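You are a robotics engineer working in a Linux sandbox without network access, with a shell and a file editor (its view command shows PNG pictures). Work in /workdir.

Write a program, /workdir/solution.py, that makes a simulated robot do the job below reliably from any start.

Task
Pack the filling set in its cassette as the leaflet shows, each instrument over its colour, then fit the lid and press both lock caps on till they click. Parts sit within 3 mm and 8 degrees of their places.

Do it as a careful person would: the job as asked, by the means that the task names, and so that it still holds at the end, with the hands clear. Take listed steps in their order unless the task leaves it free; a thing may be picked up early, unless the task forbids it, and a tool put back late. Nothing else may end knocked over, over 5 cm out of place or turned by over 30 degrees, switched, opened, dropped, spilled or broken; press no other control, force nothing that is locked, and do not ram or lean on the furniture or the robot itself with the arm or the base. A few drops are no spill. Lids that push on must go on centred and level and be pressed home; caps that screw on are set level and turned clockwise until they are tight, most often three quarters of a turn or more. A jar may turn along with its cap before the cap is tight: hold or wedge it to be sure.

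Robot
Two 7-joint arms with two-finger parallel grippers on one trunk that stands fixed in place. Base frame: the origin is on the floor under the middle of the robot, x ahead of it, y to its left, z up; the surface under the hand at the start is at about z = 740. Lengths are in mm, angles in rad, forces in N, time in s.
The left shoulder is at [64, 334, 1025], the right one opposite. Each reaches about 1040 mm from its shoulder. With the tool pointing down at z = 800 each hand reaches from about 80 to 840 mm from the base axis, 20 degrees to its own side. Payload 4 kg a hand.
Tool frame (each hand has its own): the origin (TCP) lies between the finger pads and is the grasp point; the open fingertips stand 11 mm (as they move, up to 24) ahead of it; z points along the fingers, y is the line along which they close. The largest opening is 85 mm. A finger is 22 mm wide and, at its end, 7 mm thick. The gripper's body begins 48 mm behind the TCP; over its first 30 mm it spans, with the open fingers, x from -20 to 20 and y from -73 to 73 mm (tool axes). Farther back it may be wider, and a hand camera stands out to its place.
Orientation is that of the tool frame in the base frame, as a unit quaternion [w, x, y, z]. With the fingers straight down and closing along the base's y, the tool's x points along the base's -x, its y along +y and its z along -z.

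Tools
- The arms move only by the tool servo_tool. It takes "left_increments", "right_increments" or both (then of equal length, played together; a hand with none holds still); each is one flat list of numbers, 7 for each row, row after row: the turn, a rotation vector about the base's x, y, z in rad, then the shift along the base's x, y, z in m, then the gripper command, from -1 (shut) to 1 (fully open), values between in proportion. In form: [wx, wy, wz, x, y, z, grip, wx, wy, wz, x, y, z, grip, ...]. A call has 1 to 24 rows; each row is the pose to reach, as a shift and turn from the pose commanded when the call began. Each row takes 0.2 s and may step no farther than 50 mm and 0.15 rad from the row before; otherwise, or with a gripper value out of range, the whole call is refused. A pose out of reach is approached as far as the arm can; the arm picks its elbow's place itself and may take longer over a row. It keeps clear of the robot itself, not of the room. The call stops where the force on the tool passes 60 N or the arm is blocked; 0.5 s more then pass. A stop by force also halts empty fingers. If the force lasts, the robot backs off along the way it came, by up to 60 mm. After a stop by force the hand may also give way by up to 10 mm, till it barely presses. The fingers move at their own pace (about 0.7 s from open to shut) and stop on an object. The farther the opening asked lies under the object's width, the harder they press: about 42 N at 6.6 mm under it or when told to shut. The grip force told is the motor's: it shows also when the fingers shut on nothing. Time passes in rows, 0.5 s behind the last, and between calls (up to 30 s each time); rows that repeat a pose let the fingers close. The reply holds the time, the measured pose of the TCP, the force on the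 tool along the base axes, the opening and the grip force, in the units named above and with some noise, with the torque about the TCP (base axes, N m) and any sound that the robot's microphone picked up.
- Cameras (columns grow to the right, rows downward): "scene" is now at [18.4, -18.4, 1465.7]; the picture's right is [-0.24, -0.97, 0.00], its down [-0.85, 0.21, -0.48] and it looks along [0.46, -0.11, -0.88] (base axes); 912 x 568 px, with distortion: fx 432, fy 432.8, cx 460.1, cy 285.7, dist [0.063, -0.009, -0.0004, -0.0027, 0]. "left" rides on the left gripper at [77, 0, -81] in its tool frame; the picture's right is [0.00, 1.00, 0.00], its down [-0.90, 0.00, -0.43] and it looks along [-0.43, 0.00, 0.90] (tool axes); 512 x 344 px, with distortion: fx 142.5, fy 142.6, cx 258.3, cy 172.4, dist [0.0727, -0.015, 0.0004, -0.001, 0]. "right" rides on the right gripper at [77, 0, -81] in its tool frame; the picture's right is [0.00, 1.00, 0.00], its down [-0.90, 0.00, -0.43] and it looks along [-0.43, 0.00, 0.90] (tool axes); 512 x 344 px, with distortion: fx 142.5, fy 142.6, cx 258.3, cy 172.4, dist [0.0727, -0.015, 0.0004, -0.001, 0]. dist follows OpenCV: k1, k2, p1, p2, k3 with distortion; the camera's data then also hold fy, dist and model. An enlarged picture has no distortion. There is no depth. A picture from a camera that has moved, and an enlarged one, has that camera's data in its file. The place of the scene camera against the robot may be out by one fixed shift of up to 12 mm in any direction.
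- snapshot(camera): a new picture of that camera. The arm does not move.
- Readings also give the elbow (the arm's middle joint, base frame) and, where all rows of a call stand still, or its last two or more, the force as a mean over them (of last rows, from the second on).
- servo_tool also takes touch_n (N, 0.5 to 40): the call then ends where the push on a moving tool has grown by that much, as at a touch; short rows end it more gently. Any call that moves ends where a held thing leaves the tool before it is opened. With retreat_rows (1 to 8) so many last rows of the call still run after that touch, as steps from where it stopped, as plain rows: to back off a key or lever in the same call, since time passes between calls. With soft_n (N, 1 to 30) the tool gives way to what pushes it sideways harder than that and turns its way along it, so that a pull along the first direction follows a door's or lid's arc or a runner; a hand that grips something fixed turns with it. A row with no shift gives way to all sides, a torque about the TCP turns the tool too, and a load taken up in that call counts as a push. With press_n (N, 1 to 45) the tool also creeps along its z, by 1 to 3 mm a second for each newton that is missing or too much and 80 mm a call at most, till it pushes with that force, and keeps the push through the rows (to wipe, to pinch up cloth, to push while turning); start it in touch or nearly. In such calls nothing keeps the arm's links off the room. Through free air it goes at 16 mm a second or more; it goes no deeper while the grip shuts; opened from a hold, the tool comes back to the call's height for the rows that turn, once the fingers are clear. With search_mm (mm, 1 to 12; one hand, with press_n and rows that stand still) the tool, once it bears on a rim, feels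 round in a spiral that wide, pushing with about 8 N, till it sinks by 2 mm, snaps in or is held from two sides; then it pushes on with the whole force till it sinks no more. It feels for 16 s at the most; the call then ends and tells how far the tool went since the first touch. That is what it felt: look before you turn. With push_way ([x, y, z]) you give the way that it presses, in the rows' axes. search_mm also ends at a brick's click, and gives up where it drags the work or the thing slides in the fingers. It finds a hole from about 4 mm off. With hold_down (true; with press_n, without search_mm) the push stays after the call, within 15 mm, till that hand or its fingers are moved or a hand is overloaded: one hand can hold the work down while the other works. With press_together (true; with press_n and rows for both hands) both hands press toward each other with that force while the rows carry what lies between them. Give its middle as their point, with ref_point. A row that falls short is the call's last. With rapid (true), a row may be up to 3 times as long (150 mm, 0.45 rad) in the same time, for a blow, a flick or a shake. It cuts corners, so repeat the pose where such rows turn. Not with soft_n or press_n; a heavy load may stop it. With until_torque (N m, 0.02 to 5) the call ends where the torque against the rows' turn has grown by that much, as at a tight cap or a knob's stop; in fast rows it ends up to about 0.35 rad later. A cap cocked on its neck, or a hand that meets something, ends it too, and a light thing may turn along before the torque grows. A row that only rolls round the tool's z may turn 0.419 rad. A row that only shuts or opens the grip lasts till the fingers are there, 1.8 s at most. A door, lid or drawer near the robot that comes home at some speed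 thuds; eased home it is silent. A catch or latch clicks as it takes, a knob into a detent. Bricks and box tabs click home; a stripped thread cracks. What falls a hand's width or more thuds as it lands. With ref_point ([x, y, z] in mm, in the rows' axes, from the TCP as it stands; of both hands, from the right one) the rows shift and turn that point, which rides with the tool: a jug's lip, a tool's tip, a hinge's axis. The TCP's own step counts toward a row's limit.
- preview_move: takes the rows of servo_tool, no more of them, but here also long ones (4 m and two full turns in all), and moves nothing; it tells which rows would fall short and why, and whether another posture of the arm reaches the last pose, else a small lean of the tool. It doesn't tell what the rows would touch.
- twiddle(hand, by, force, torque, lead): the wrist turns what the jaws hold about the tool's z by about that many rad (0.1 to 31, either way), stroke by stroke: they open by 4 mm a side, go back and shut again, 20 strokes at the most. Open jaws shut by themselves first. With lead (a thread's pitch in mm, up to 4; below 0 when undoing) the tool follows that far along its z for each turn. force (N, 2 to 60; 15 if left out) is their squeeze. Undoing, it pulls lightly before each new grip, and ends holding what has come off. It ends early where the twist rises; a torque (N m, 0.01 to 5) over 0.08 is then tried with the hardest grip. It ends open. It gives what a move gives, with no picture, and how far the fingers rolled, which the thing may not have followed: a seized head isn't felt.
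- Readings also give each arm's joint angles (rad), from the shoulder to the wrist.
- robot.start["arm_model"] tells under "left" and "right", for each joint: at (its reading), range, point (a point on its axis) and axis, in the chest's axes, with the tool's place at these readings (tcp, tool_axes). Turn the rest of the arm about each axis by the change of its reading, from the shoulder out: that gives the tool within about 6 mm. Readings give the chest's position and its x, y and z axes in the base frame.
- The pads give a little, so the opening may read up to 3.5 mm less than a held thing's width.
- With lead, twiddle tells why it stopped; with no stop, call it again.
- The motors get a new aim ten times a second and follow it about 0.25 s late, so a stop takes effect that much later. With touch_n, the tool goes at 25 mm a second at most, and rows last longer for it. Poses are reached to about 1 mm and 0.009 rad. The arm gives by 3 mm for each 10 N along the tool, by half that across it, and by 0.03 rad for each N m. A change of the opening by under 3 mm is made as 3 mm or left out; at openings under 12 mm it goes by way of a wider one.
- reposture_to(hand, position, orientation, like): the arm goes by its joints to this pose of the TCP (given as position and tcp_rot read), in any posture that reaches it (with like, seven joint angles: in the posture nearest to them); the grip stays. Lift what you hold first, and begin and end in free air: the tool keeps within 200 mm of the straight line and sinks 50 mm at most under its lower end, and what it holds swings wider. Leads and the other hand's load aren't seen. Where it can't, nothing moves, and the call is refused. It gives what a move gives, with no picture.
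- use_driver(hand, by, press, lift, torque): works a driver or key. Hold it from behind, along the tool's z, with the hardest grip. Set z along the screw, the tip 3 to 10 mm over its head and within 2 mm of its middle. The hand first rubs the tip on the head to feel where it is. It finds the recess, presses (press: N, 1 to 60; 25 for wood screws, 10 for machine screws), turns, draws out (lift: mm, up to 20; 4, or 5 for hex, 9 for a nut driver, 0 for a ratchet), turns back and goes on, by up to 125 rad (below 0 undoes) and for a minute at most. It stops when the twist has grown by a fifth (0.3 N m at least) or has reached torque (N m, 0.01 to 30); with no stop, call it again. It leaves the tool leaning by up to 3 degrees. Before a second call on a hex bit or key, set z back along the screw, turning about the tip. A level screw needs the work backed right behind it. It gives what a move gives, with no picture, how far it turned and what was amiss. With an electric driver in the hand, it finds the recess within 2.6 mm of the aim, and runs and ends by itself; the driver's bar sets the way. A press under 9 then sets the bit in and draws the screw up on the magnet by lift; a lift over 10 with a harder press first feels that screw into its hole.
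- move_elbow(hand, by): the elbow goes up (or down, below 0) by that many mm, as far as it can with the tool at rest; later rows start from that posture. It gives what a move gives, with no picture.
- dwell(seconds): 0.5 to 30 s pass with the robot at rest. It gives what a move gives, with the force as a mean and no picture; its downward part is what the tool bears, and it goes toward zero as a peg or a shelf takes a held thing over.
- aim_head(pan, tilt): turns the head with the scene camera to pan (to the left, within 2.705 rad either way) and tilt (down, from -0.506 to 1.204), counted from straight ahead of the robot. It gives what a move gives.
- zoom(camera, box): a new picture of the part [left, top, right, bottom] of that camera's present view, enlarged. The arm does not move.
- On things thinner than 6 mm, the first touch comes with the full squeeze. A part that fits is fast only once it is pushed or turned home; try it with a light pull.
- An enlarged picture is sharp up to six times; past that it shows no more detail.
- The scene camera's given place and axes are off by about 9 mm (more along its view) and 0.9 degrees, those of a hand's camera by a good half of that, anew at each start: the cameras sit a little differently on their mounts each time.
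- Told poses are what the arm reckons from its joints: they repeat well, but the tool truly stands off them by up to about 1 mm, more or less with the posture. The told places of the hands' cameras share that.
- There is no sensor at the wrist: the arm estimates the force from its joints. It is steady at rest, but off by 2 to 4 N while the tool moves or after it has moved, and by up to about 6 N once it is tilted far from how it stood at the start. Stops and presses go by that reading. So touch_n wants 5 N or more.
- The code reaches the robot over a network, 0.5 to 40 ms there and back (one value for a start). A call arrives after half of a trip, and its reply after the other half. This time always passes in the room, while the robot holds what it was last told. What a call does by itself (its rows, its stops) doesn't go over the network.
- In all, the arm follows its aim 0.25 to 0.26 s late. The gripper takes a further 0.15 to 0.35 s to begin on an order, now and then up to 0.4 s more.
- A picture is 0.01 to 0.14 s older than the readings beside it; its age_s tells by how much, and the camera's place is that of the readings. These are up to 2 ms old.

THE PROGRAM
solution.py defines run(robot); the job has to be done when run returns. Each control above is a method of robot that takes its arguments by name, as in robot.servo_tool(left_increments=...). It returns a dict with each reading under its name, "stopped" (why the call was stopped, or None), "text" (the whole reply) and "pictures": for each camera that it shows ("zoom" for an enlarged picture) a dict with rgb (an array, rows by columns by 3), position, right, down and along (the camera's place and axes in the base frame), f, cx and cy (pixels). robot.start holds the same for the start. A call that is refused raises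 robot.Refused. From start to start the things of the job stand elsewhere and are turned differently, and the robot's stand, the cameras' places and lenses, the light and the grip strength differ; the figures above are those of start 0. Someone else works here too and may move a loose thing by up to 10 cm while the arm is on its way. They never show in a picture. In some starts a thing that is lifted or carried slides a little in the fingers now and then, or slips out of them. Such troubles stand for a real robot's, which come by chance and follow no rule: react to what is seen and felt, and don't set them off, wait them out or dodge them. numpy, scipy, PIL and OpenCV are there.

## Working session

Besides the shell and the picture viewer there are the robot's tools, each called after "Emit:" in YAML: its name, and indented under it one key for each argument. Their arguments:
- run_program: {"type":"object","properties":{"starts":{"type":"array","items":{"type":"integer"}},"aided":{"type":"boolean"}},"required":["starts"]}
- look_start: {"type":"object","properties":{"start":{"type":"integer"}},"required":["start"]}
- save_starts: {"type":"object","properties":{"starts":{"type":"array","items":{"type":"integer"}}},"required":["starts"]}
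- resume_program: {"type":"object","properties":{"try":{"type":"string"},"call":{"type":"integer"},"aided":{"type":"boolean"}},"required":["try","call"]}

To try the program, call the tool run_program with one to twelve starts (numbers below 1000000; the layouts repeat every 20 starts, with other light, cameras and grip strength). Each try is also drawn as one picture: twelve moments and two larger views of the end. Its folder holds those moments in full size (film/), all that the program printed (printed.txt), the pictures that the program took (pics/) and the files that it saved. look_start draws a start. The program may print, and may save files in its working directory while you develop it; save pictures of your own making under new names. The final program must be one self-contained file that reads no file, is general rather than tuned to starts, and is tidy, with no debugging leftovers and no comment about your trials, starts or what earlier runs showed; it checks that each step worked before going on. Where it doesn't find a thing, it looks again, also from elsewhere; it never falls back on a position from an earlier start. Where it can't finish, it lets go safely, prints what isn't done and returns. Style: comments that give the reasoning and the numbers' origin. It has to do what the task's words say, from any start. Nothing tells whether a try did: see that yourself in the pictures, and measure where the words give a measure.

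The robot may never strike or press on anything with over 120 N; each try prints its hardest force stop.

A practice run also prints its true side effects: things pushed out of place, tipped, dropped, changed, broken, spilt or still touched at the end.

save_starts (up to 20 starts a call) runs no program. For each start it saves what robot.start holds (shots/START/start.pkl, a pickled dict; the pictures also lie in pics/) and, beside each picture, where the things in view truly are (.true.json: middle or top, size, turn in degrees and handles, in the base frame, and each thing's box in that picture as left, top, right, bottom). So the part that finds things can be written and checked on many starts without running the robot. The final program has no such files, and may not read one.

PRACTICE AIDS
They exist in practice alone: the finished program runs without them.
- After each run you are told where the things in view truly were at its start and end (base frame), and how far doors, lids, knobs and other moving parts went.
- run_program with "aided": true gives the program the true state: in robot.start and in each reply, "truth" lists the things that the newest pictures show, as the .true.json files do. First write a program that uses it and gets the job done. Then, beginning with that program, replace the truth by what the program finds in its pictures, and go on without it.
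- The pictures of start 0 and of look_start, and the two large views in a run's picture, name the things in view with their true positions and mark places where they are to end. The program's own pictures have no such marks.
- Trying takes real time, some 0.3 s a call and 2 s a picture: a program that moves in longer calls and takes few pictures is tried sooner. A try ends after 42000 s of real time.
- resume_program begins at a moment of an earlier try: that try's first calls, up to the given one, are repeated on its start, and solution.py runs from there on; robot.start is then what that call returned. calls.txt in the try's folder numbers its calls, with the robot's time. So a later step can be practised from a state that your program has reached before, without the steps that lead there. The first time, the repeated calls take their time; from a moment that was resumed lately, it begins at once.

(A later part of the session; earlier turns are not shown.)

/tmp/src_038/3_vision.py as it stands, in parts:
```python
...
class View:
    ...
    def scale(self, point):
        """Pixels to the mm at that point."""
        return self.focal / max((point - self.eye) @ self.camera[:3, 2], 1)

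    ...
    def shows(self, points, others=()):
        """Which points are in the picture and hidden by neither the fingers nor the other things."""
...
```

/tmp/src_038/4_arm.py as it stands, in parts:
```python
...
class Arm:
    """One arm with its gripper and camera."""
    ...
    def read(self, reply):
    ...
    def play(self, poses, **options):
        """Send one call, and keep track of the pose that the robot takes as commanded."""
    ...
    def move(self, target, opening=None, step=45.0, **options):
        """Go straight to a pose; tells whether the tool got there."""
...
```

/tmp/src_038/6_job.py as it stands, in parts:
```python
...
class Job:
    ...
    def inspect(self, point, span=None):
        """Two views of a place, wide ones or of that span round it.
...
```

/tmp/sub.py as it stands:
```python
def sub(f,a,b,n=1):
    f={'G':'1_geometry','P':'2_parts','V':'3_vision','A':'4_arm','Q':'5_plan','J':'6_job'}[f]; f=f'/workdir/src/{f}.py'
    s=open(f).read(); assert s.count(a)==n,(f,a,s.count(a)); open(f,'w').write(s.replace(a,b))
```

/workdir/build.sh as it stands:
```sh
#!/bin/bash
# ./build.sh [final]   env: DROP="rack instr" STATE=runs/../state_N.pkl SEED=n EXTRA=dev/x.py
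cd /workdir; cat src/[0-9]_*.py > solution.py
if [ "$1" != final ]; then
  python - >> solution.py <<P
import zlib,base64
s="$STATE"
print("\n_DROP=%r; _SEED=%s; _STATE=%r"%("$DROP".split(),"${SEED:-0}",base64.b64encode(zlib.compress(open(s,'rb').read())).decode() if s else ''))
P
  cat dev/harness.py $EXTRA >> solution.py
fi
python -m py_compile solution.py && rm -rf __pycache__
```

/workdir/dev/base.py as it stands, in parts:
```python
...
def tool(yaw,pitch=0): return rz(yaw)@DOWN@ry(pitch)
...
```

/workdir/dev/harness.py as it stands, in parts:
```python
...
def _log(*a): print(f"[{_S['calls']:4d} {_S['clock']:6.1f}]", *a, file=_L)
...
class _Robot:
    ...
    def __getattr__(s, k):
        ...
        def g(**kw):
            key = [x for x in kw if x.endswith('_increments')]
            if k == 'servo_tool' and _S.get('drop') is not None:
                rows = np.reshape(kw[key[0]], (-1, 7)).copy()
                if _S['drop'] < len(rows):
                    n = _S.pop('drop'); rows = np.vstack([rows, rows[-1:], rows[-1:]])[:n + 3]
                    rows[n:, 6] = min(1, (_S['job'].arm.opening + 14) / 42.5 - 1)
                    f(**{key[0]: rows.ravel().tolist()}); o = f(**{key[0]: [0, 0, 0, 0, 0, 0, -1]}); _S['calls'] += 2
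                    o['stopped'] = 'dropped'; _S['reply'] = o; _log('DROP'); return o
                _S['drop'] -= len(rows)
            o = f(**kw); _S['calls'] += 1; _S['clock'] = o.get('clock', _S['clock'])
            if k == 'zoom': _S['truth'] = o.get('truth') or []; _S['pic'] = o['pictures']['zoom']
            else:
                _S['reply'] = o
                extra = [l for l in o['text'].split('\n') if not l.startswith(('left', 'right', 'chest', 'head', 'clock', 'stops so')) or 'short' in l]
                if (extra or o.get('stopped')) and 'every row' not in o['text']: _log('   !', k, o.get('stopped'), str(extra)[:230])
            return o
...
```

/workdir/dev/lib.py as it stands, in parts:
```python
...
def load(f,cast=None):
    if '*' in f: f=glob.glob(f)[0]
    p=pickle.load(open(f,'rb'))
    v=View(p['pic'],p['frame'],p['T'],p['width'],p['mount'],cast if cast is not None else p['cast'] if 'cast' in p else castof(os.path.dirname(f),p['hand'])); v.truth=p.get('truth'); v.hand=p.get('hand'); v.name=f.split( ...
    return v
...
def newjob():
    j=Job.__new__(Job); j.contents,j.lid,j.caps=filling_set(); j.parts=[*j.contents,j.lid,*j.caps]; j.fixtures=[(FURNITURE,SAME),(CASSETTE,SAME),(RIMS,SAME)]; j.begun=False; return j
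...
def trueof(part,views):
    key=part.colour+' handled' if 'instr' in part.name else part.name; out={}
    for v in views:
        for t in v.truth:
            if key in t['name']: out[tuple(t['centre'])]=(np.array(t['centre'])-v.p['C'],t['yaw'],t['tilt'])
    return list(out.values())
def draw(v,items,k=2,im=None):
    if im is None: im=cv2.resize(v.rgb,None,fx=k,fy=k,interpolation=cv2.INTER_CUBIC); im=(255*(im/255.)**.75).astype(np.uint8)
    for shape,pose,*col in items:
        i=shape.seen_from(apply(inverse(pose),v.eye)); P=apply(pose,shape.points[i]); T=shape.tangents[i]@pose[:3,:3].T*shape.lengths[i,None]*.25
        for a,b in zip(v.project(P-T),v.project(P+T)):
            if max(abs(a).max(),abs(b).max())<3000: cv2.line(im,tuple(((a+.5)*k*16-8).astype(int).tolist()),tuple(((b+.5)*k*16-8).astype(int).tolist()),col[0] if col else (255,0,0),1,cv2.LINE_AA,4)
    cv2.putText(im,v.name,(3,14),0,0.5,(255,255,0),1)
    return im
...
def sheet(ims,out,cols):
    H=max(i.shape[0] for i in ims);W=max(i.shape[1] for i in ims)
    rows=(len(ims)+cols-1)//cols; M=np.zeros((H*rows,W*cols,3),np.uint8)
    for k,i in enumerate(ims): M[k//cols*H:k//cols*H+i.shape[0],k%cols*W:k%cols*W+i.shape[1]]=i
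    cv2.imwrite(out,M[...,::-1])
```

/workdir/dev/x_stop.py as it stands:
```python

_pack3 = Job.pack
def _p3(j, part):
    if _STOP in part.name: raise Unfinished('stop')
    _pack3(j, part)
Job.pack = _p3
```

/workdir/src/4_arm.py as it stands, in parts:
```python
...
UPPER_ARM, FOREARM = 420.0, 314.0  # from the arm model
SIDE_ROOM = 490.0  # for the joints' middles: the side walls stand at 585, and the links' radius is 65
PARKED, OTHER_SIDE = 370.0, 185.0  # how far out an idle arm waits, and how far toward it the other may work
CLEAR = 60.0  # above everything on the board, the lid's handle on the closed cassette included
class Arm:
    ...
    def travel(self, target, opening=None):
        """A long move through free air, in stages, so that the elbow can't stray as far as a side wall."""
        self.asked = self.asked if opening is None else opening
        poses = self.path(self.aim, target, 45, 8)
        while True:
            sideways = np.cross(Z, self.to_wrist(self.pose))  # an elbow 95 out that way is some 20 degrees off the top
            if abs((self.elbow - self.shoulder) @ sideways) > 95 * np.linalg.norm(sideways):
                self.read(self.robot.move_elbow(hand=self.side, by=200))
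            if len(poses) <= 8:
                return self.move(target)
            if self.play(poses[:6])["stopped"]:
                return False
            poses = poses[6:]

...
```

```bash
cd /workdir; n=$(grep -n "plan pot" runs/039_start315/log.txt | head -1 | cut -d: -f1); sed -n "$n,\$p" runs/039_start315/log.txt | grep -v "feel\|true\|grip\|follow" | cut -c1-190 | head -50; grep -c . runs/039_start315/log.txt; grep "MOVE F\|   ! " runs/039_start315/log.txt | grep -v "dropped" | cut -c1-200 | head -30
```

```text
[ 785 1754.1] plan pot right (-225.2,-144.1,-5.0|0.3 t32) (62.0,-150.0,0.0|-90.0 t0) w 22 lean 13 45
[ 786 1756.6]    ! servo_tool None ['hardest press of base, trunk or arm so far: 165 N']
[ 788 1759.0]    ! servo_tool None ['hardest press of base, trunk or arm so far: 165 N']
[ 790 1761.2]    ! servo_tool None ['hardest press of base, trunk or arm so far: 165 N']
[ 791 1762.3]    ! servo_tool None ['hardest press of base, trunk or arm so far: 165 N']
[ 793 1762.3] DROP
[ 793 1762.3]    MOVE FAILED [0.33 0.17 0.06] [-0.16 -0.17  0.25] [0.356, 0.311, -0.028, 2.347, -0.105, 0.7, -0.293]
[ 793 1762.3] LOWER FAILED pot 0.0
[ 794 1766.4]    ! servo_tool None ['hardest press of base, trunk or arm so far: 165 N']
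[ 795 1767.7]    ! servo_tool None ['hardest press of base, trunk or arm so far: 165 N']
[ 796 1768.8]    ! servo_tool None ['hardest press of base, trunk or arm so far: 165 N']
[ 797 1770.6]    ! servo_tool None ['hardest press of base, trunk or arm so far: 165 N']
[ 798 1772.9]    ! servo_tool None ['hardest press of base, trunk or arm so far: 165 N']
[ 800 1774.2]    ! servo_tool None ['hardest press of base, trunk or arm so far: 165 N']
[ 801 1774.2] inspect [-232.66 -144.8     0.  ] () right
[ 802 1782.2]    ! servo_tool None ['hardest press of base, trunk or arm so far: 165 N']
[ 804 1783.5]    ! servo_tool None ['hardest press of base, trunk or arm so far: 165 N']
[ 805 1783.5] inspect [-64.52 -39.02  13.5 ] (np.float64(42.06135435222376),) right
[ 805 1783.5]    spot #167 pot ['0.35(-49.8,-39.1,31.0|-0.9 t90)', '0.34(-49.7,-13.0,31.0|0.0 t90)']
[ 806 1790.2]    ! servo_tool None ['hardest press of base, trunk or arm so far: 165 N']
[ 808 1791.6]    ! servo_tool None ['hardest press of base, trunk or arm so far: 165 N']
[ 809 1791.6] inspect [-70. -70.   0.] () right
[ 810 1802.9]    ! servo_tool None ['hardest press of base, trunk or arm so far: 165 N']
[ 812 1804.2]    ! servo_tool None ['hardest press of base, trunk or arm so far: 165 N']
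[ 813 1804.2] inspect [ 72.77 -63.45  16.6 ] (np.float64(42.06135435222376),) right
[ 813 1804.2]    spot #171 pot ['0.41(70.3,-71.8,13.5|50.9 t90)', '0.29(67.3,-46.0,31.0|5.0 t90)']
[ 814 1811.7]    ! servo_tool None ['hardest press of base, trunk or arm so far: 165 N']
[ 816 1813.0]    ! servo_tool None ['hardest press of base, trunk or arm so far: 165 N']
[ 817 1813.0] inspect [ -70. -250.    0.] () right
[ 818 1821.4]    ! servo_tool None ['hardest press of base, trunk or arm so far: 165 N']
[ 819 1823.1]    ! servo_tool None ['hardest press of base, trunk or arm so far: 165 N']
[ 820 1824.8]    ! servo_tool None ['hardest press of base, trunk or arm so far: 165 N']
[ 821 1826.8]    ! servo_tool None ['hardest press of base, trunk or arm so far: 165 N']
[ 823 1828.1]    ! servo_tool None ['hardest press of base, trunk or arm so far: 165 N']
[ 824 1828.1] inspect [-219.2  -315.14    1.  ] (np.float64(42.06135435222376),) right
[ 825 1833.2]    ! servo_tool None ['hardest press of base, trunk or arm so far: 165 N']
[ 826 1834.9]    ! servo_tool None ['hardest press of base, trunk or arm so far: 165 N']
[ 827 1836.6]    ! servo_tool None ['hardest press of base, trunk or arm so far: 165 N']
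[ 828 1838.5]    ! servo_tool None ['hardest press of base, trunk or arm so far: 165 N']
[ 830 1839.9]    ! servo_tool None ['hardest press of base, trunk or arm so far: 165 N']
[ 831 1839.9] inspect [-219.34 -236.19    1.  ] (np.float64(42.06135435222376),) right
[ 832 1844.8]    ! servo_tool None ['hardest press of base, trunk or arm so far: 165 N']
[ 833 1847.3]    ! servo_tool None ['hardest press of base, trunk or arm so far: 165 N']
[ 834 1849.0]    ! servo_tool None ['hardest press of base, trunk or arm so far: 165 N']
[ 835 1850.9]    ! servo_tool None ['hardest press of base, trunk or arm so far: 165 N']
[ 837 1852.2]    ! servo_tool None ['hardest press of base, trunk or arm so far: 165 N']
[ 838 1852.2] inspect [-70.  70.   0.] () left
[ 838 1852.2]    spot #179 pot ['0.45(-46.3,21.2,8.6|0.4 t83)', '0.35(-46.5,-18.1,8.6|-1.2 t83)']
[ 839 1862.5]    ! servo_tool None ['hardest press of base, trunk or arm so far: 165 N']
[ 841 1863.9]    ! servo_tool None ['hardest press of base, trunk or arm so far: 165 N']
990
[  98  162.4]    MOVE FAILED [-0.27 -0.16 -0.3 ] [ 0.14 -0.03  0.01] [0.86, 0.506, -0.127, 1.948, 0.096, 0.693, 0.394]
[ 146  233.7]    MOVE FAILED [-29.83   3.39  -0.37] [ -0.23   0.23 -22.83] [1.042, 0.735, 0.442, 1.536, -0.367, 0.955, -0.094]
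[ 239  539.0]    ! servo_tool stopped in row 2 (right hand): the held thing left the tool; the commanded pose is now the measured one ['stopped in row 2 (right hand): the held thing left the tool; the
[ 239  539.0]    MOVE FAILED [ 0.04  0.31 -1.37] [-0.28 -0.02 -0.03] [0.723, 0.806, 0.281, 1.478, -0.321, 1.054, -0.325]
[ 278  735.1]    ! servo_tool stopped in row 8 (left hand): the arm was blocked (upper arm on something outside); the commanded pose is now the measured one ['the left upper arm leant on something, up
[ 278  735.1]    MOVE FAILED [ -5.73 -11.3    5.61] [ 5.56 -6.04 -5.13] [-0.344, 0.799, -0.92, 2.297, -1.119, 0.037, -0.642]
[ 279  736.2]    ! servo_tool None ['the left upper arm leant on something, up to 29 N', 'hardest press of base, trunk or arm so far: 165 N']
[ 280  738.9]    ! move_elbow None ['hardest press of base, trunk or arm so far: 165 N']
[ 281  741.8]    ! servo_tool None ['hardest press of base, trunk or arm so far: 165 N']
[ 282  744.4]    ! servo_tool None ['hardest press of base, trunk or arm so far: 165 N']
[ 283  745.1]    ! servo_tool None ['hardest press of base, trunk or arm so far: 165 N']
[ 284  745.9]    ! servo_tool None ['hardest press of base, trunk or arm so far: 165 N']
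[ 285  746.6]    ! servo_tool None ['hardest press of base, trunk or arm so far: 165 N']
[ 286  747.3]    ! servo_tool None ['hardest press of base, trunk or arm so far: 165 N']
[ 287  748.0]    ! servo_tool None ['hardest press of base, trunk or arm so far: 165 N']
[ 288  748.7]    ! servo_tool None ['hardest press of base, trunk or arm so far: 165 N']
[ 289  749.4]    ! servo_tool None ['hardest press of base, trunk or arm so far: 165 N']
[ 290  750.1]    ! servo_tool None ['hardest press of base, trunk or arm so far: 165 N']
[ 291  751.3]    ! servo_tool None ['hardest press of base, trunk or arm so far: 165 N']
[ 292  752.4]    ! servo_tool None ['hardest press of base, trunk or arm so far: 165 N']
[ 293  753.7]    ! servo_tool None ['hardest press of base, trunk or arm so far: 165 N']
[ 294  754.8]    ! servo_tool None ['hardest press of base, trunk or arm so far: 165 N']
[ 295  756.3]    ! move_elbow None ['hardest press of base, trunk or arm so far: 165 N']
[ 296  758.0]    ! servo_tool None ['hardest press of base, trunk or arm so far: 165 N']
[ 297  759.7]    ! servo_tool None ['hardest press of base, trunk or arm so far: 165 N']
[ 298  761.5]    ! servo_tool None ['hardest press of base, trunk or arm so far: 165 N']
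[ 299  763.6]    ! servo_tool None ['hardest press of base, trunk or arm so far: 165 N']
[ 301  765.0]    ! servo_tool None ['hardest press of base, trunk or arm so far: 165 N']
[ 303  796.3]    ! servo_tool None ['hardest press of base, trunk or arm so far: 165 N']
[ 305  797.6]    ! servo_tool None ['hardest press of base, trunk or arm so far: 165 N']
```

```bash
cd /workdir; sed -i "s/'stops so')) or 'short' in l\]/'stops so', 'hardest')) or 'short' in l]/" dev/harness.py; awk '$2+0>=0' runs/039_start315/log.txt | sed -n '/^\[ 2[3-7][0-9] /p' | grep -v "hardest.*\]$\|feel\|grip " | cut -c1-230 | tail -32; grep "^\[ 278" runs/039_start315/log.txt | cut -c1-330; grep -l "leant\|blocked" runs/03[489]*/log.txt
```

```text
[ 239  539.0]    ! servo_tool stopped in row 2 (right hand): the held thing left the tool; the commanded pose is now the measured one ['stopped in row 2 (right hand): the held thing left the tool; the commanded pose is now the mea
[ 239  539.0]    MOVE FAILED [ 0.04  0.31 -1.37] [-0.28 -0.02 -0.03] [0.723, 0.806, 0.281, 1.478, -0.321, 1.054, -0.325]
[ 241  540.9]    follow #52 0.26 (-15.0,42.0,2.5|180.0 t0) -> (-15.4,42.6,2.5|179.5 t0)
[ 241  540.9]      true [([-15, 38, 13], 90.0, 54), ([-15, -42, 12], -90.0, 0)]
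[ 246  546.5] inspect [-15.06  43.52   0.  ] () right
[ 246  546.5]    spot #54 notched rack ['0.51(-15.3,50.2,14.7|13.6 t91)', '0.48(8.8,49.9,13.0|179.6 t90)']
[ 250  579.2] inspect [-15.29  46.16  14.65] (np.float64(99.76630257007497),) right
[ 250  579.2]    spot #56 notched rack ['0.54(-15.0,46.2,8.6|-0.0 t57)', '0.48(-39.0,46.3,8.5|0.8 t57)']
[ 254  611.8] inspect [ 8.78 45.87 13.  ] (np.float64(99.76630257007497),) right
[ 254  611.8]    spot #58 notched rack ['0.54(-14.9,46.0,8.3|-179.3 t57)', '0.44(9.1,46.1,8.7|-179.6 t58)']
[ 261  651.2] inspect [-70.  70.   0.] () left
[ 261  651.2]    spot #60 notched rack ['0.51(-14.9,45.2,8.3|179.1 t54)', '0.42(9.1,44.9,8.2|179.5 t54)']
[ 265  683.9] inspect [-14.95  41.93  10.64] (np.float64(99.76630257007497),) left
[ 265  683.9]    spot #62 notched rack ['0.55(-14.8,45.1,8.3|179.3 t54)', '0.49(-38.7,45.1,8.3|-180.0 t54)']
[ 265  683.9] FIND notched rack (-14.8,45.1,8.3|179.3 t54) [([-15, 38, 13], 90.0, 54), ([-15, -42, 12], -90.0, 0)]
[ 266  683.9] plan notched rack left (-14.8,45.1,8.3|179.3 t54) (-108.0,120.0,0.0|180.0 t0) w 61.8 lean 9 45
[ 272  722.9]    follow #63 0.70 (-14.8,45.1,8.3|179.3 t54) -> (-14.5,45.0,8.3|179.2 t54)
[ 272  722.9]      true [([-15, 38, 13], 90.0, 54), ([-15, -42, 12], -90.0, 0)]
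[ 274  724.8]    follow #64 0.73 (-14.5,45.0,8.3|179.2 t54) -> (-14.2,45.0,8.3|179.1 t54)
[ 274  724.8]      true [([-15, 38, 13], 90.0, 54), ([-15, -42, 12], -90.0, 0)]
[ 278  735.1]    ! servo_tool stopped in row 8 (left hand): the arm was blocked (upper arm on something outside); the commanded pose is now the measured one ['the left upper arm leant on something, up to 170 N', 'hardest press of 
[ 278  735.1]    MOVE FAILED [ -5.73 -11.3    5.61] [ 5.56 -6.04 -5.13] [-0.344, 0.799, -0.92, 2.297, -1.119, 0.037, -0.642]
[ 278  735.1] LOWER FAILED notched rack 59.2
[ 278  735.1]    ! servo_tool stopped in row 8 (left hand): the arm was blocked (upper arm on something outside); the commanded pose is now the measured one ['the left upper arm leant on something, up to 170 N', 'hardest press of base, trunk or arm so far: 165 N', 'stopped in row 8 (left hand): the arm was blocked (upper arm on 
[ 278  735.1]    MOVE FAILED [ -5.73 -11.3    5.61] [ 5.56 -6.04 -5.13] [-0.344, 0.799, -0.92, 2.297, -1.119, 0.037, -0.642]
[ 278  735.1] LOWER FAILED notched rack 59.2
runs/039_start315/log.txt
```

```bash
cd /workdir; python - <<'E'
exec(open('/tmp/sub.py').read())
sub('A','''            if len(poses) <= 8:
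                return self.move(target)
            if self.play(poses[:6])["stopped"]:
                return False
            poses = poses[6:]''','''            # While the tool leans over, the robot may swing the elbow out by some 25 in each row.
            stage = int(np.clip((WALL - LINK - self.outward * self.elbow[1]) / 30, 1, 8))
            if len(poses) <= stage:
                return self.move(target)
            if self.play(poses[:stage])["stopped"]:
                return False
            poses = poses[stage:]''')
sub('A','''SIDE_ROOM = 490.0  # for the joints' middles: the side walls stand at 585, and the links' radius is 65
''','''WALL, LINK = 585.0, 65.0  # how far out the side walls stand, and the radius of the links
SIDE_ROOM = WALL - LINK - 30  # for the joints' middles
''')
E
cat > dev/x_elbow.py <<'E'

_play0 = Arm.play
def _play1(a, poses, **k):
    e0 = a.elbow[1]; r = _play0(a, poses, **k)
    if abs(a.elbow[1]) > 400 or abs(a.elbow[1] - e0) > 20 * len(poses): _log('      elbow', len(poses), round(e0), round(a.elbow[1]), a.joints)
    return r
Arm.play = _play1
E
echo '_STOP="instr"' > /tmp/st.py; ls runs/039_start315/state_2*; STATE=runs/039_start315/state_265.pkl EXTRA="/tmp/st.py dev/x_stop.py dev/x_elbow.py" ./build.sh
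```

```text
runs/039_start315/state_216.pkl
runs/039_start315/state_265.pkl
```

Emit:
resume_program:
  try: "039_start315"
  call: 265
  aided: true

```text
start 315: the program ran to its end; ended at 753 s after 56 calls; force stops 0; side effects: none; picture: runs/040_start315/film.png
truly, at the start (base frame, mm): small bur holder middle [341.0, -150.0, 762.0], turned -90.0 degrees; small steel pot middle [243.0, -229.0, 756.0], turned 119.0 degrees; indicator card middle [291.0, -150.0, 762.0], turned -90.0 degrees; notched rack middle [338.0, -30.0, 759.0], turned 0.0 degrees; notched rack middle [292.0, -1.0, 759.0], turned 173.0 degrees; red handled mirror middle [361.0, -341.0, 763.0], turned -90.0 degrees; orange handled probe middle [451.0, -340.0, 763.0], turned -90.0 degrees; yellow handled probe middle [540.0, -339.0, 763.0], turned -90.0 degrees; green handled excavator middle [316.0, -327.0, 763.0], turned -90.0 degrees; blue handled plugger middle [496.0, -327.0, 763.0], turned -90.0 degrees; purple handled burnisher middle [406.0, -327.0, 763.0], turned -90.0 degrees; slotted steel lid middle [449.0, 153.0, 760.0], turned 0.0 degrees; lock cap middle [302.0, 215.0, 757.0], turned 93.0 degrees; lock cap middle [295.0, 138.0, 757.0], turned 23.0 degrees; filling set cassette middle [474.0, -85.0, 771.0], turned -90.0 degrees; work board middle [416.0, -85.0, 751.0], turned -90.0 degrees
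truly, at the end (base frame, mm): small bur holder middle [341.0, -150.0, 762.0], turned -90.0 degrees; small steel pot middle [243.0, -229.0, 756.0], turned 120.0 degrees; indicator card middle [291.0, -150.0, 762.0], turned -90.0 degrees; notched rack middle [458.0, -44.0, 762.0], turned 90.0 degrees; notched rack middle [459.0, -127.0, 762.0], turned -90.0 degrees; red handled mirror middle [361.0, -341.0, 763.0], turned -90.0 degrees; orange handled probe middle [451.0, -340.0, 763.0], turned -90.0 degrees; yellow handled probe middle [540.0, -339.0, 763.0], turned -90.0 degrees; green handled excavator middle [316.0, -327.0, 763.0], turned -90.0 degrees; blue handled plugger middle [496.0, -326.0, 763.0], turned -90.0 degrees; purple handled burnisher middle [406.0, -327.0, 763.0], turned -90.0 degrees; slotted steel lid middle [449.0, 153.0, 760.0], turned 0.0 degrees; lock cap middle [302.0, 215.0, 757.0], turned 93.0 degrees; lock cap middle [295.0, 138.0, 757.0], turned 23.0 degrees; orange t-shirt middle [725.0, 320.0, 779.0], its own corners (two of the hem, then the upper outer ends) [[644.0, 325.0, 746.0], [720.0, 343.0, 745.0], [741.0, 222.0, 745.0], [664.0, 393.0, 747.0]], the middle of its top edge [817.0, 268.0, 746.0], 17% lying open; linen tub middle [716.0, 310.0, 782.0], turned -90.0 degrees
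Stopped: stop
Not done: red instrument, orange instrument, yellow instrument, green instrument, blue instrument, purple instrument, card, pot, bur holder, lid, lock cap, lock cap
```

```bash
cd /workdir; grep -v "true\|follow" runs/040_start315/log.txt | cut -c1-150 | head -60
```

```text
[ 266    0.0] plan notched rack left (-14.8,45.1,8.3|-0.7 t54) (-108.0,120.0,0.0|-0.0 t0) w 61.8 lean 9 45
[ 275  701.5]    grip 0 59.2 38.2
[ 277  706.0]       elbow 9 120 425 [-0.012, 0.667, -0.26, 2.311, -1.557, 0.607, -0.255]
[ 278  708.8]       elbow 7 425 416 [0.014, 0.817, -0.225, 2.316, -1.751, 0.618, 0.012]
[ 279  709.5]       elbow 1 416 416 [0.014, 0.82, -0.223, 2.314, -1.756, 0.62, 0.017]
[ 280  710.3]       elbow 1 416 416 [0.016, 0.827, -0.222, 2.314, -1.763, 0.621, 0.028]
[ 281  711.0]       elbow 1 416 415 [0.017, 0.834, -0.218, 2.314, -1.77, 0.623, 0.04]
[ 282  711.7]       elbow 1 415 415 [0.019, 0.84, -0.216, 2.313, -1.775, 0.625, 0.045]
[ 283  712.4]       elbow 1 415 414 [0.021, 0.846, -0.215, 2.313, -1.784, 0.627, 0.056]
[ 284  713.1]       elbow 1 414 413 [0.023, 0.853, -0.211, 2.311, -1.791, 0.63, 0.068]
[ 285  713.8]       elbow 1 413 414 [0.019, 0.859, -0.213, 2.306, -1.778, 0.63, 0.056]
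[ 286  714.5]       elbow 1 414 415 [0.017, 0.862, -0.213, 2.304, -1.773, 0.632, 0.052]
[ 286  714.5]    feel 0.83 off [-0.06 -0.33] lag 2.83 F [-1.7, -0.1, 7.1] w 59.2
[ 287  715.6]       elbow 3 415 414 [0.023, 0.857, -0.211, 2.309, -1.785, 0.63, 0.063]
[ 288  716.8]       elbow 1 414 414 [0.023, 0.859, -0.211, 2.309, -1.787, 0.63, 0.065]
[ 288  716.8]    grip 65.3 65.3 0.0
[ 289  718.1]       elbow 4 414 432 [-0.04, 0.792, -0.208, 2.325, -1.653, 0.634, -0.037]
[ 290  719.2]       elbow 3 432 438 [-0.068, 0.663, -0.244, 2.32, -1.487, 0.63, -0.264]
[ 292  719.2] plan notched rack left (-107.6,118.5,0.0|0.4 t0) (-15.0,42.0,2.5|-0.0 t0) w 12 lean 0 0
[ 293  721.1]       elbow 2 438 404 [0.066, 0.63, -0.157, 2.185, -1.14, 0.675, -0.552]
[ 301  731.4]    grip 0 11.6 37.7
[ 304  734.4]      inhand 0.62 [-0.1, 0.5, -0.2, -0.5, -0.2, -0.1] slid 0.64 [-0.1, 0.7, -0.3, -1.6, -0.3, -0.1]
[ 305  735.7]      held (-14.7,42.8,60.3|-0.1 t0) [-14.7  42.8  64.3] 11.6 [([-15, 43, 70], 91.0, 0), ([-15, -42, 12], -90.0, 0)]
[ 314  744.1]    feel 0.85 off [ 0.26 -0.63] lag 2.85 F [-2.0, 0.7, 7.8] w 11.6
[ 316  746.6]    grip 15.5 15.3 0.0
[ 319  749.1] packed notched rack (-15.2,41.5,2.5|-0.0 t0)
[ 321  752.9]       elbow 10 214 401 [0.147, 0.34, 0.051, 1.772, -0.021, 1.025, 0.024]
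[ 321  752.9] end 665s
```

```bash
cd /workdir; sed -n 266,281p runs/039_start315/calls.txt | tr '\n' ';'; echo; sed -n 266,280p runs/040_start315/calls.txt | tr '\n' ';'; cat > /tmp/a.py <<'E'
exec(open('/workdir/dev/lib.py').read())
for d,n in (('039_start315',64),('040_start315',2)):
    v=load(f'runs/{d}/{n:03d}*'); print(v.hand,v.tool[:3].round(2))
E
OMP_NUM_THREADS=1 python /tmp/a.py
```

```text
266 713.9 s preview_move;267 715.6 s servo_tool;268 717.3 s servo_tool;269 719.1 s servo_tool;270 720.8 s move_elbow;271 722.9 s servo_tool;272 722.9 s zoom;273 724.8 s servo_tool;274 724.8 s zoom;275 727.1 s servo_tool;276 729.5 s servo_tool;277 731.7 s servo_tool;278 735.1 s servo_tool;279 736.2 s servo_tool;280 738.9 s move_elbow;281 741.8 s servo_tool;
266 687.5 s preview_move;267 689.6 s servo_tool;268 691.7 s servo_tool;269 693.3 s move_elbow;270 695.8 s servo_tool;271 695.8 s zoom;272 697.7 s servo_tool;273 697.7 s zoom;274 699.9 s servo_tool;275 701.5 s servo_tool;276 703.0 s servo_tool;277 706.0 s servo_tool;278 708.8 s servo_tool;279 709.5 s servo_tool;280 710.3 s servo_tool;left [[  0.01   1.    -0.   -15.19]
 [  0.99  -0.01   0.16  34.71]
 [  0.16  -0.    -0.99  65.53]]
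left [[  0.01   1.     0.   -14.59]
 [  0.99  -0.01   0.16  34.41]
 [  0.16   0.    -0.99  65.43]]
```

```bash
cd /workdir; python - <<'E'
exec(open('/tmp/sub.py').read())
sub('A','''            # While the tool leans over, the robot may swing the elbow out by some 25 in each row.
            stage = int(np.clip((WALL - LINK - self.outward * self.elbow[1]) / 30, 1, 8))''','''            # A row that shifts and leans the tool can carry the wrist, and the elbow with it, about 60 outward.
            stage = int(np.clip((WALL - LINK - self.outward * self.elbow[1]) / 60, 1, 8))''')
E
for s in 302 303 318; do grep "FIND" runs/039_start$s/log.txt | tail -1 | cut -c1-200; grep "spot" runs/039_start$s/log.txt | tail -1 | cut -c1-140; done; grep -A14 "plan bur" runs/039_start300/log.txt | grep "DROP\|spot" | cut -c1-150;  grep "spot" runs/039_start300/log.txt | tail -5 | cut -c1-140
cat > /tmp/a.py <<'E'
exec(open('/workdir/dev/lib.py').read())
ims=[]
for s in (302,303,318):
    fs=sorted(glob.glob(f'runs/039_start{s}/[0-9]*inspect.pkl'))[-1:]
    for f in fs:
        v=load(f); ims.append(draw(v,[],1.25))
for f in sorted(glob.glob('runs/039_start300/[0-9]*inspect.pkl'))[::-1]:
    v=load(f)
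    if v.scale(np.array([66,30,20.]))>2.5 and v.shows(np.array([[66,30,20.]]))[0] and len(ims)<6: ims.append(draw(v,[],1.25))
print([(a.round().tolist(),b,c) for a,b,c in trueof(newjob().parts[10],[load(sorted(glob.glob('runs/039_start300/[0-9]*inspect.pkl'))[-k]) for k in range(1,12)])])
sheet(ims,'/tmp/o.png',3)
E
OMP_NUM_THREADS=1 python /tmp/a.py
```

```text
[ 103  175.7] FIND notched rack (-15.3,5.8,8.5|0.3 t90) [([-15, -4, 9], -122.0, 90), ([-186, 55, 9], 0.0, 0)]
[ 103  175.7]    spot #21 notched rack ['0.73(-15.3,5.8,8.5|0.3 t90)', '0.60(-39.3,5.7,8.5|0.4 t90)']
[ 156  255.2] FIND notched rack (-18.6,36.4,18.5|179.3 t123) [([-15, -42, 12], -90.0, 0), ([-18, 29, 13], 90.0, 127)]
[ 156  255.2]    spot #33 notched rack ['0.64(-18.6,36.4,18.5|179.3 t123)', '0.53(5.3,36.4,18.9|179.2 t123)']
[ 156  299.8] FIND notched rack (-109.0,56.9,30.0|-86.3 t105) [([-15, -42, 12], -90.0, 0), ([-116, 63, 27], -180.0, 107)]
[ 156  299.8]    spot #34 notched rack ['0.59(-109.0,56.9,30.0|-86.3 t105)', '0.44(-94.2,74.5,36.5|-86.3 t105)']
[ 696 1038.0] DROP
[ 712 1111.0]    spot #121 bur holder ['0.44(55.5,25.1,24.0|13.9 t84)', '0.20(51.2,15.6,30.7|72.7 t102)']
[ 651  973.5]    spot #109 pot ['0.75(-159.1,-148.6,0.0|97.6 t0)', '0.32(74.1,-64.8,2.5|1.9 t0)']
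[ 712 1111.0]    spot #121 bur holder ['0.44(55.5,25.1,24.0|13.9 t84)', '0.20(51.2,15.6,30.7|72.7 t102)']
[ 761 1295.4]    spot #141 bur holder ['0.34(55.7,24.7,29.0|-66.4 t90)', '0.28(62.0,11.9,16.0|-60.9 t90)']
[ 768 1336.1]    spot #143 bur holder ['0.43(55.8,24.8,23.3|13.8 t84)', '0.23(-92.4,13.9,11.5|-89.2 t90)']
[ 779 1401.4]    spot #147 bur holder ['0.48(55.9,25.9,23.6|16.0 t84)', '0.21(59.1,16.2,17.6|102.3 t94)']
[([66.0, 30.0, 24.0], -63.0, 84)]
```

View /tmp/o.png

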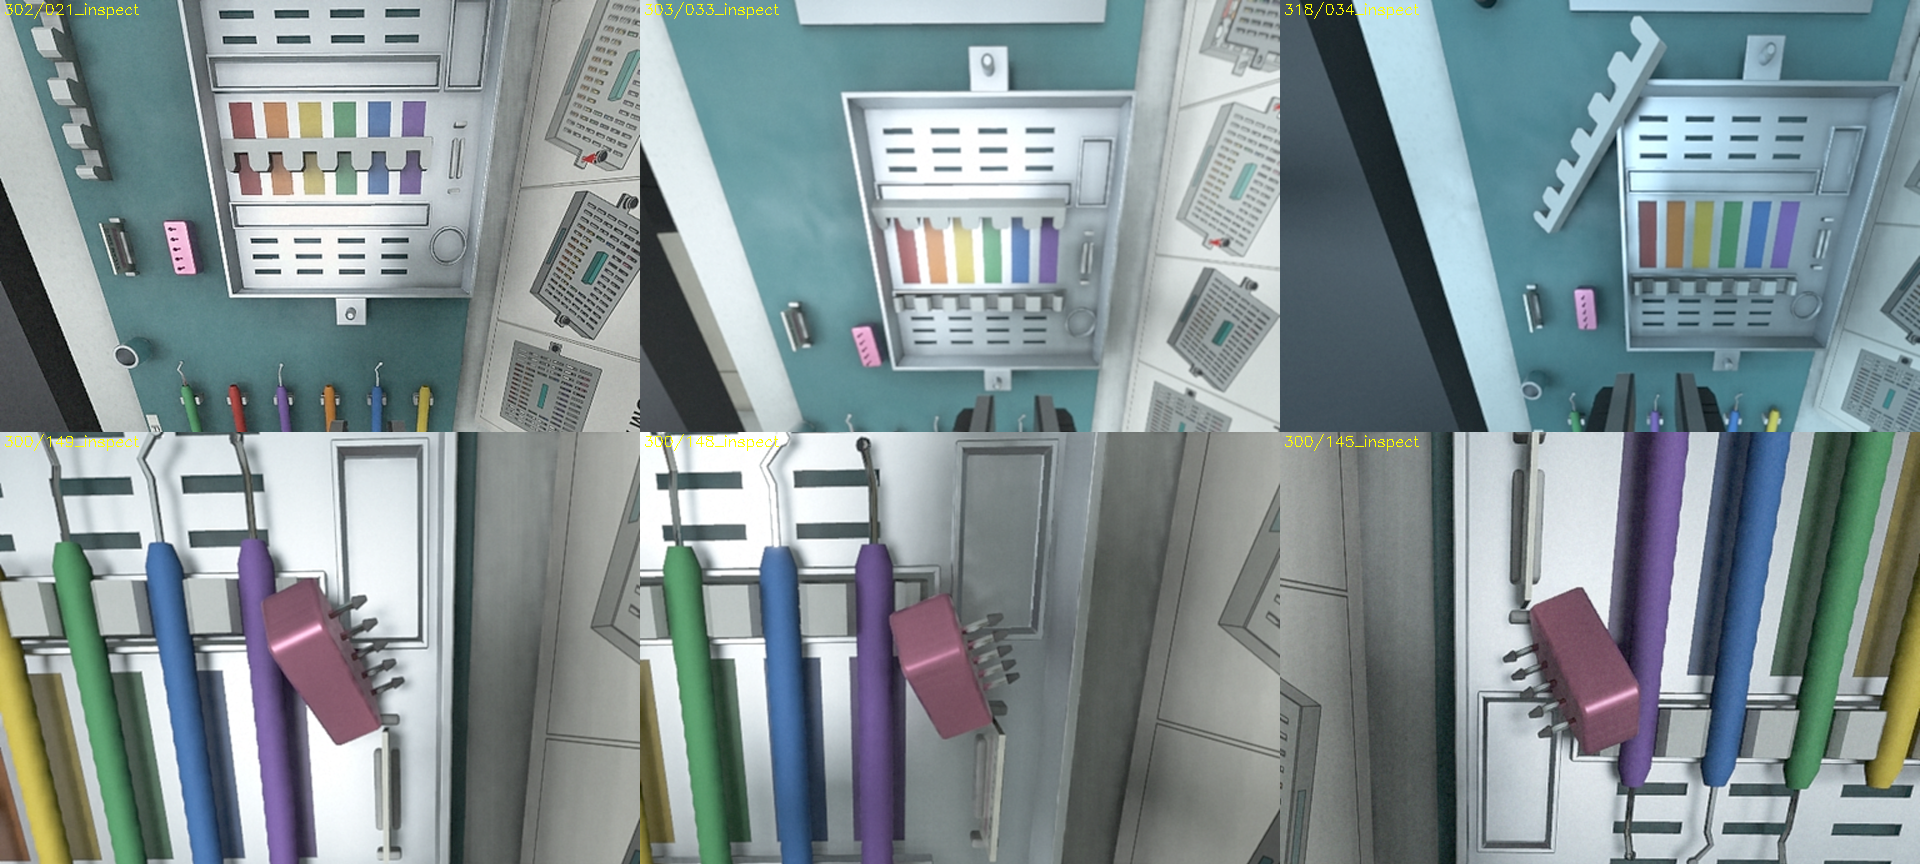

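```bash
cd /workdir && cat build.sh && wc -l src/*.py && ls runs | tail -30 && cat /tmp/sub.py
```

```text
#!/bin/bash
# ./build.sh [final]   env: DROP="rack instr" STATE=runs/../state_N.pkl SEED=n EXTRA=dev/x.py
cd /workdir; cat src/[0-9]_*.py > solution.py
if [ "$1" != final ]; then
  python - >> solution.py <<P
import zlib,base64
s="$STATE"
print("\n_DROP=%r; _SEED=%s; _STATE=%r"%("$DROP".split(),"${SEED:-0}",base64.b64encode(zlib.compress(open(s,'rb').read())).decode() if s else ''))
P
  cat dev/harness.py $EXTRA >> solution.py
fi
python -m py_compile solution.py && rm -rf __pycache__
  222 src/1_geometry.py
  208 src/2_parts.py
  381 src/3_vision.py
  219 src/4_arm.py
  108 src/5_plan.py
  365 src/6_job.py
 1503 total
034_start176
034_start178
035_start160
036_start165
037_start166
038_start200
038_start201
038_start202
038_start203
038_start204
038_start205
038_start206
038_start207
038_start208
038_start209
038_start210
038_start211
039_start300
039_start301
039_start302
039_start303
039_start304
039_start305
039_start312
039_start313
039_start315
039_start317
039_start318
039_start319
040_start315
def sub(f,a,b,n=1):
    f={'G':'1_geometry','P':'2_parts','V':'3_vision','A':'4_arm','Q':'5_plan','J':'6_job'}[f]; f=f'/workdir/src/{f}.py'
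    s=open(f).read(); assert s.count(a)==n,(f,a,s.count(a)); open(f,'w').write(s.replace(a,b))
```

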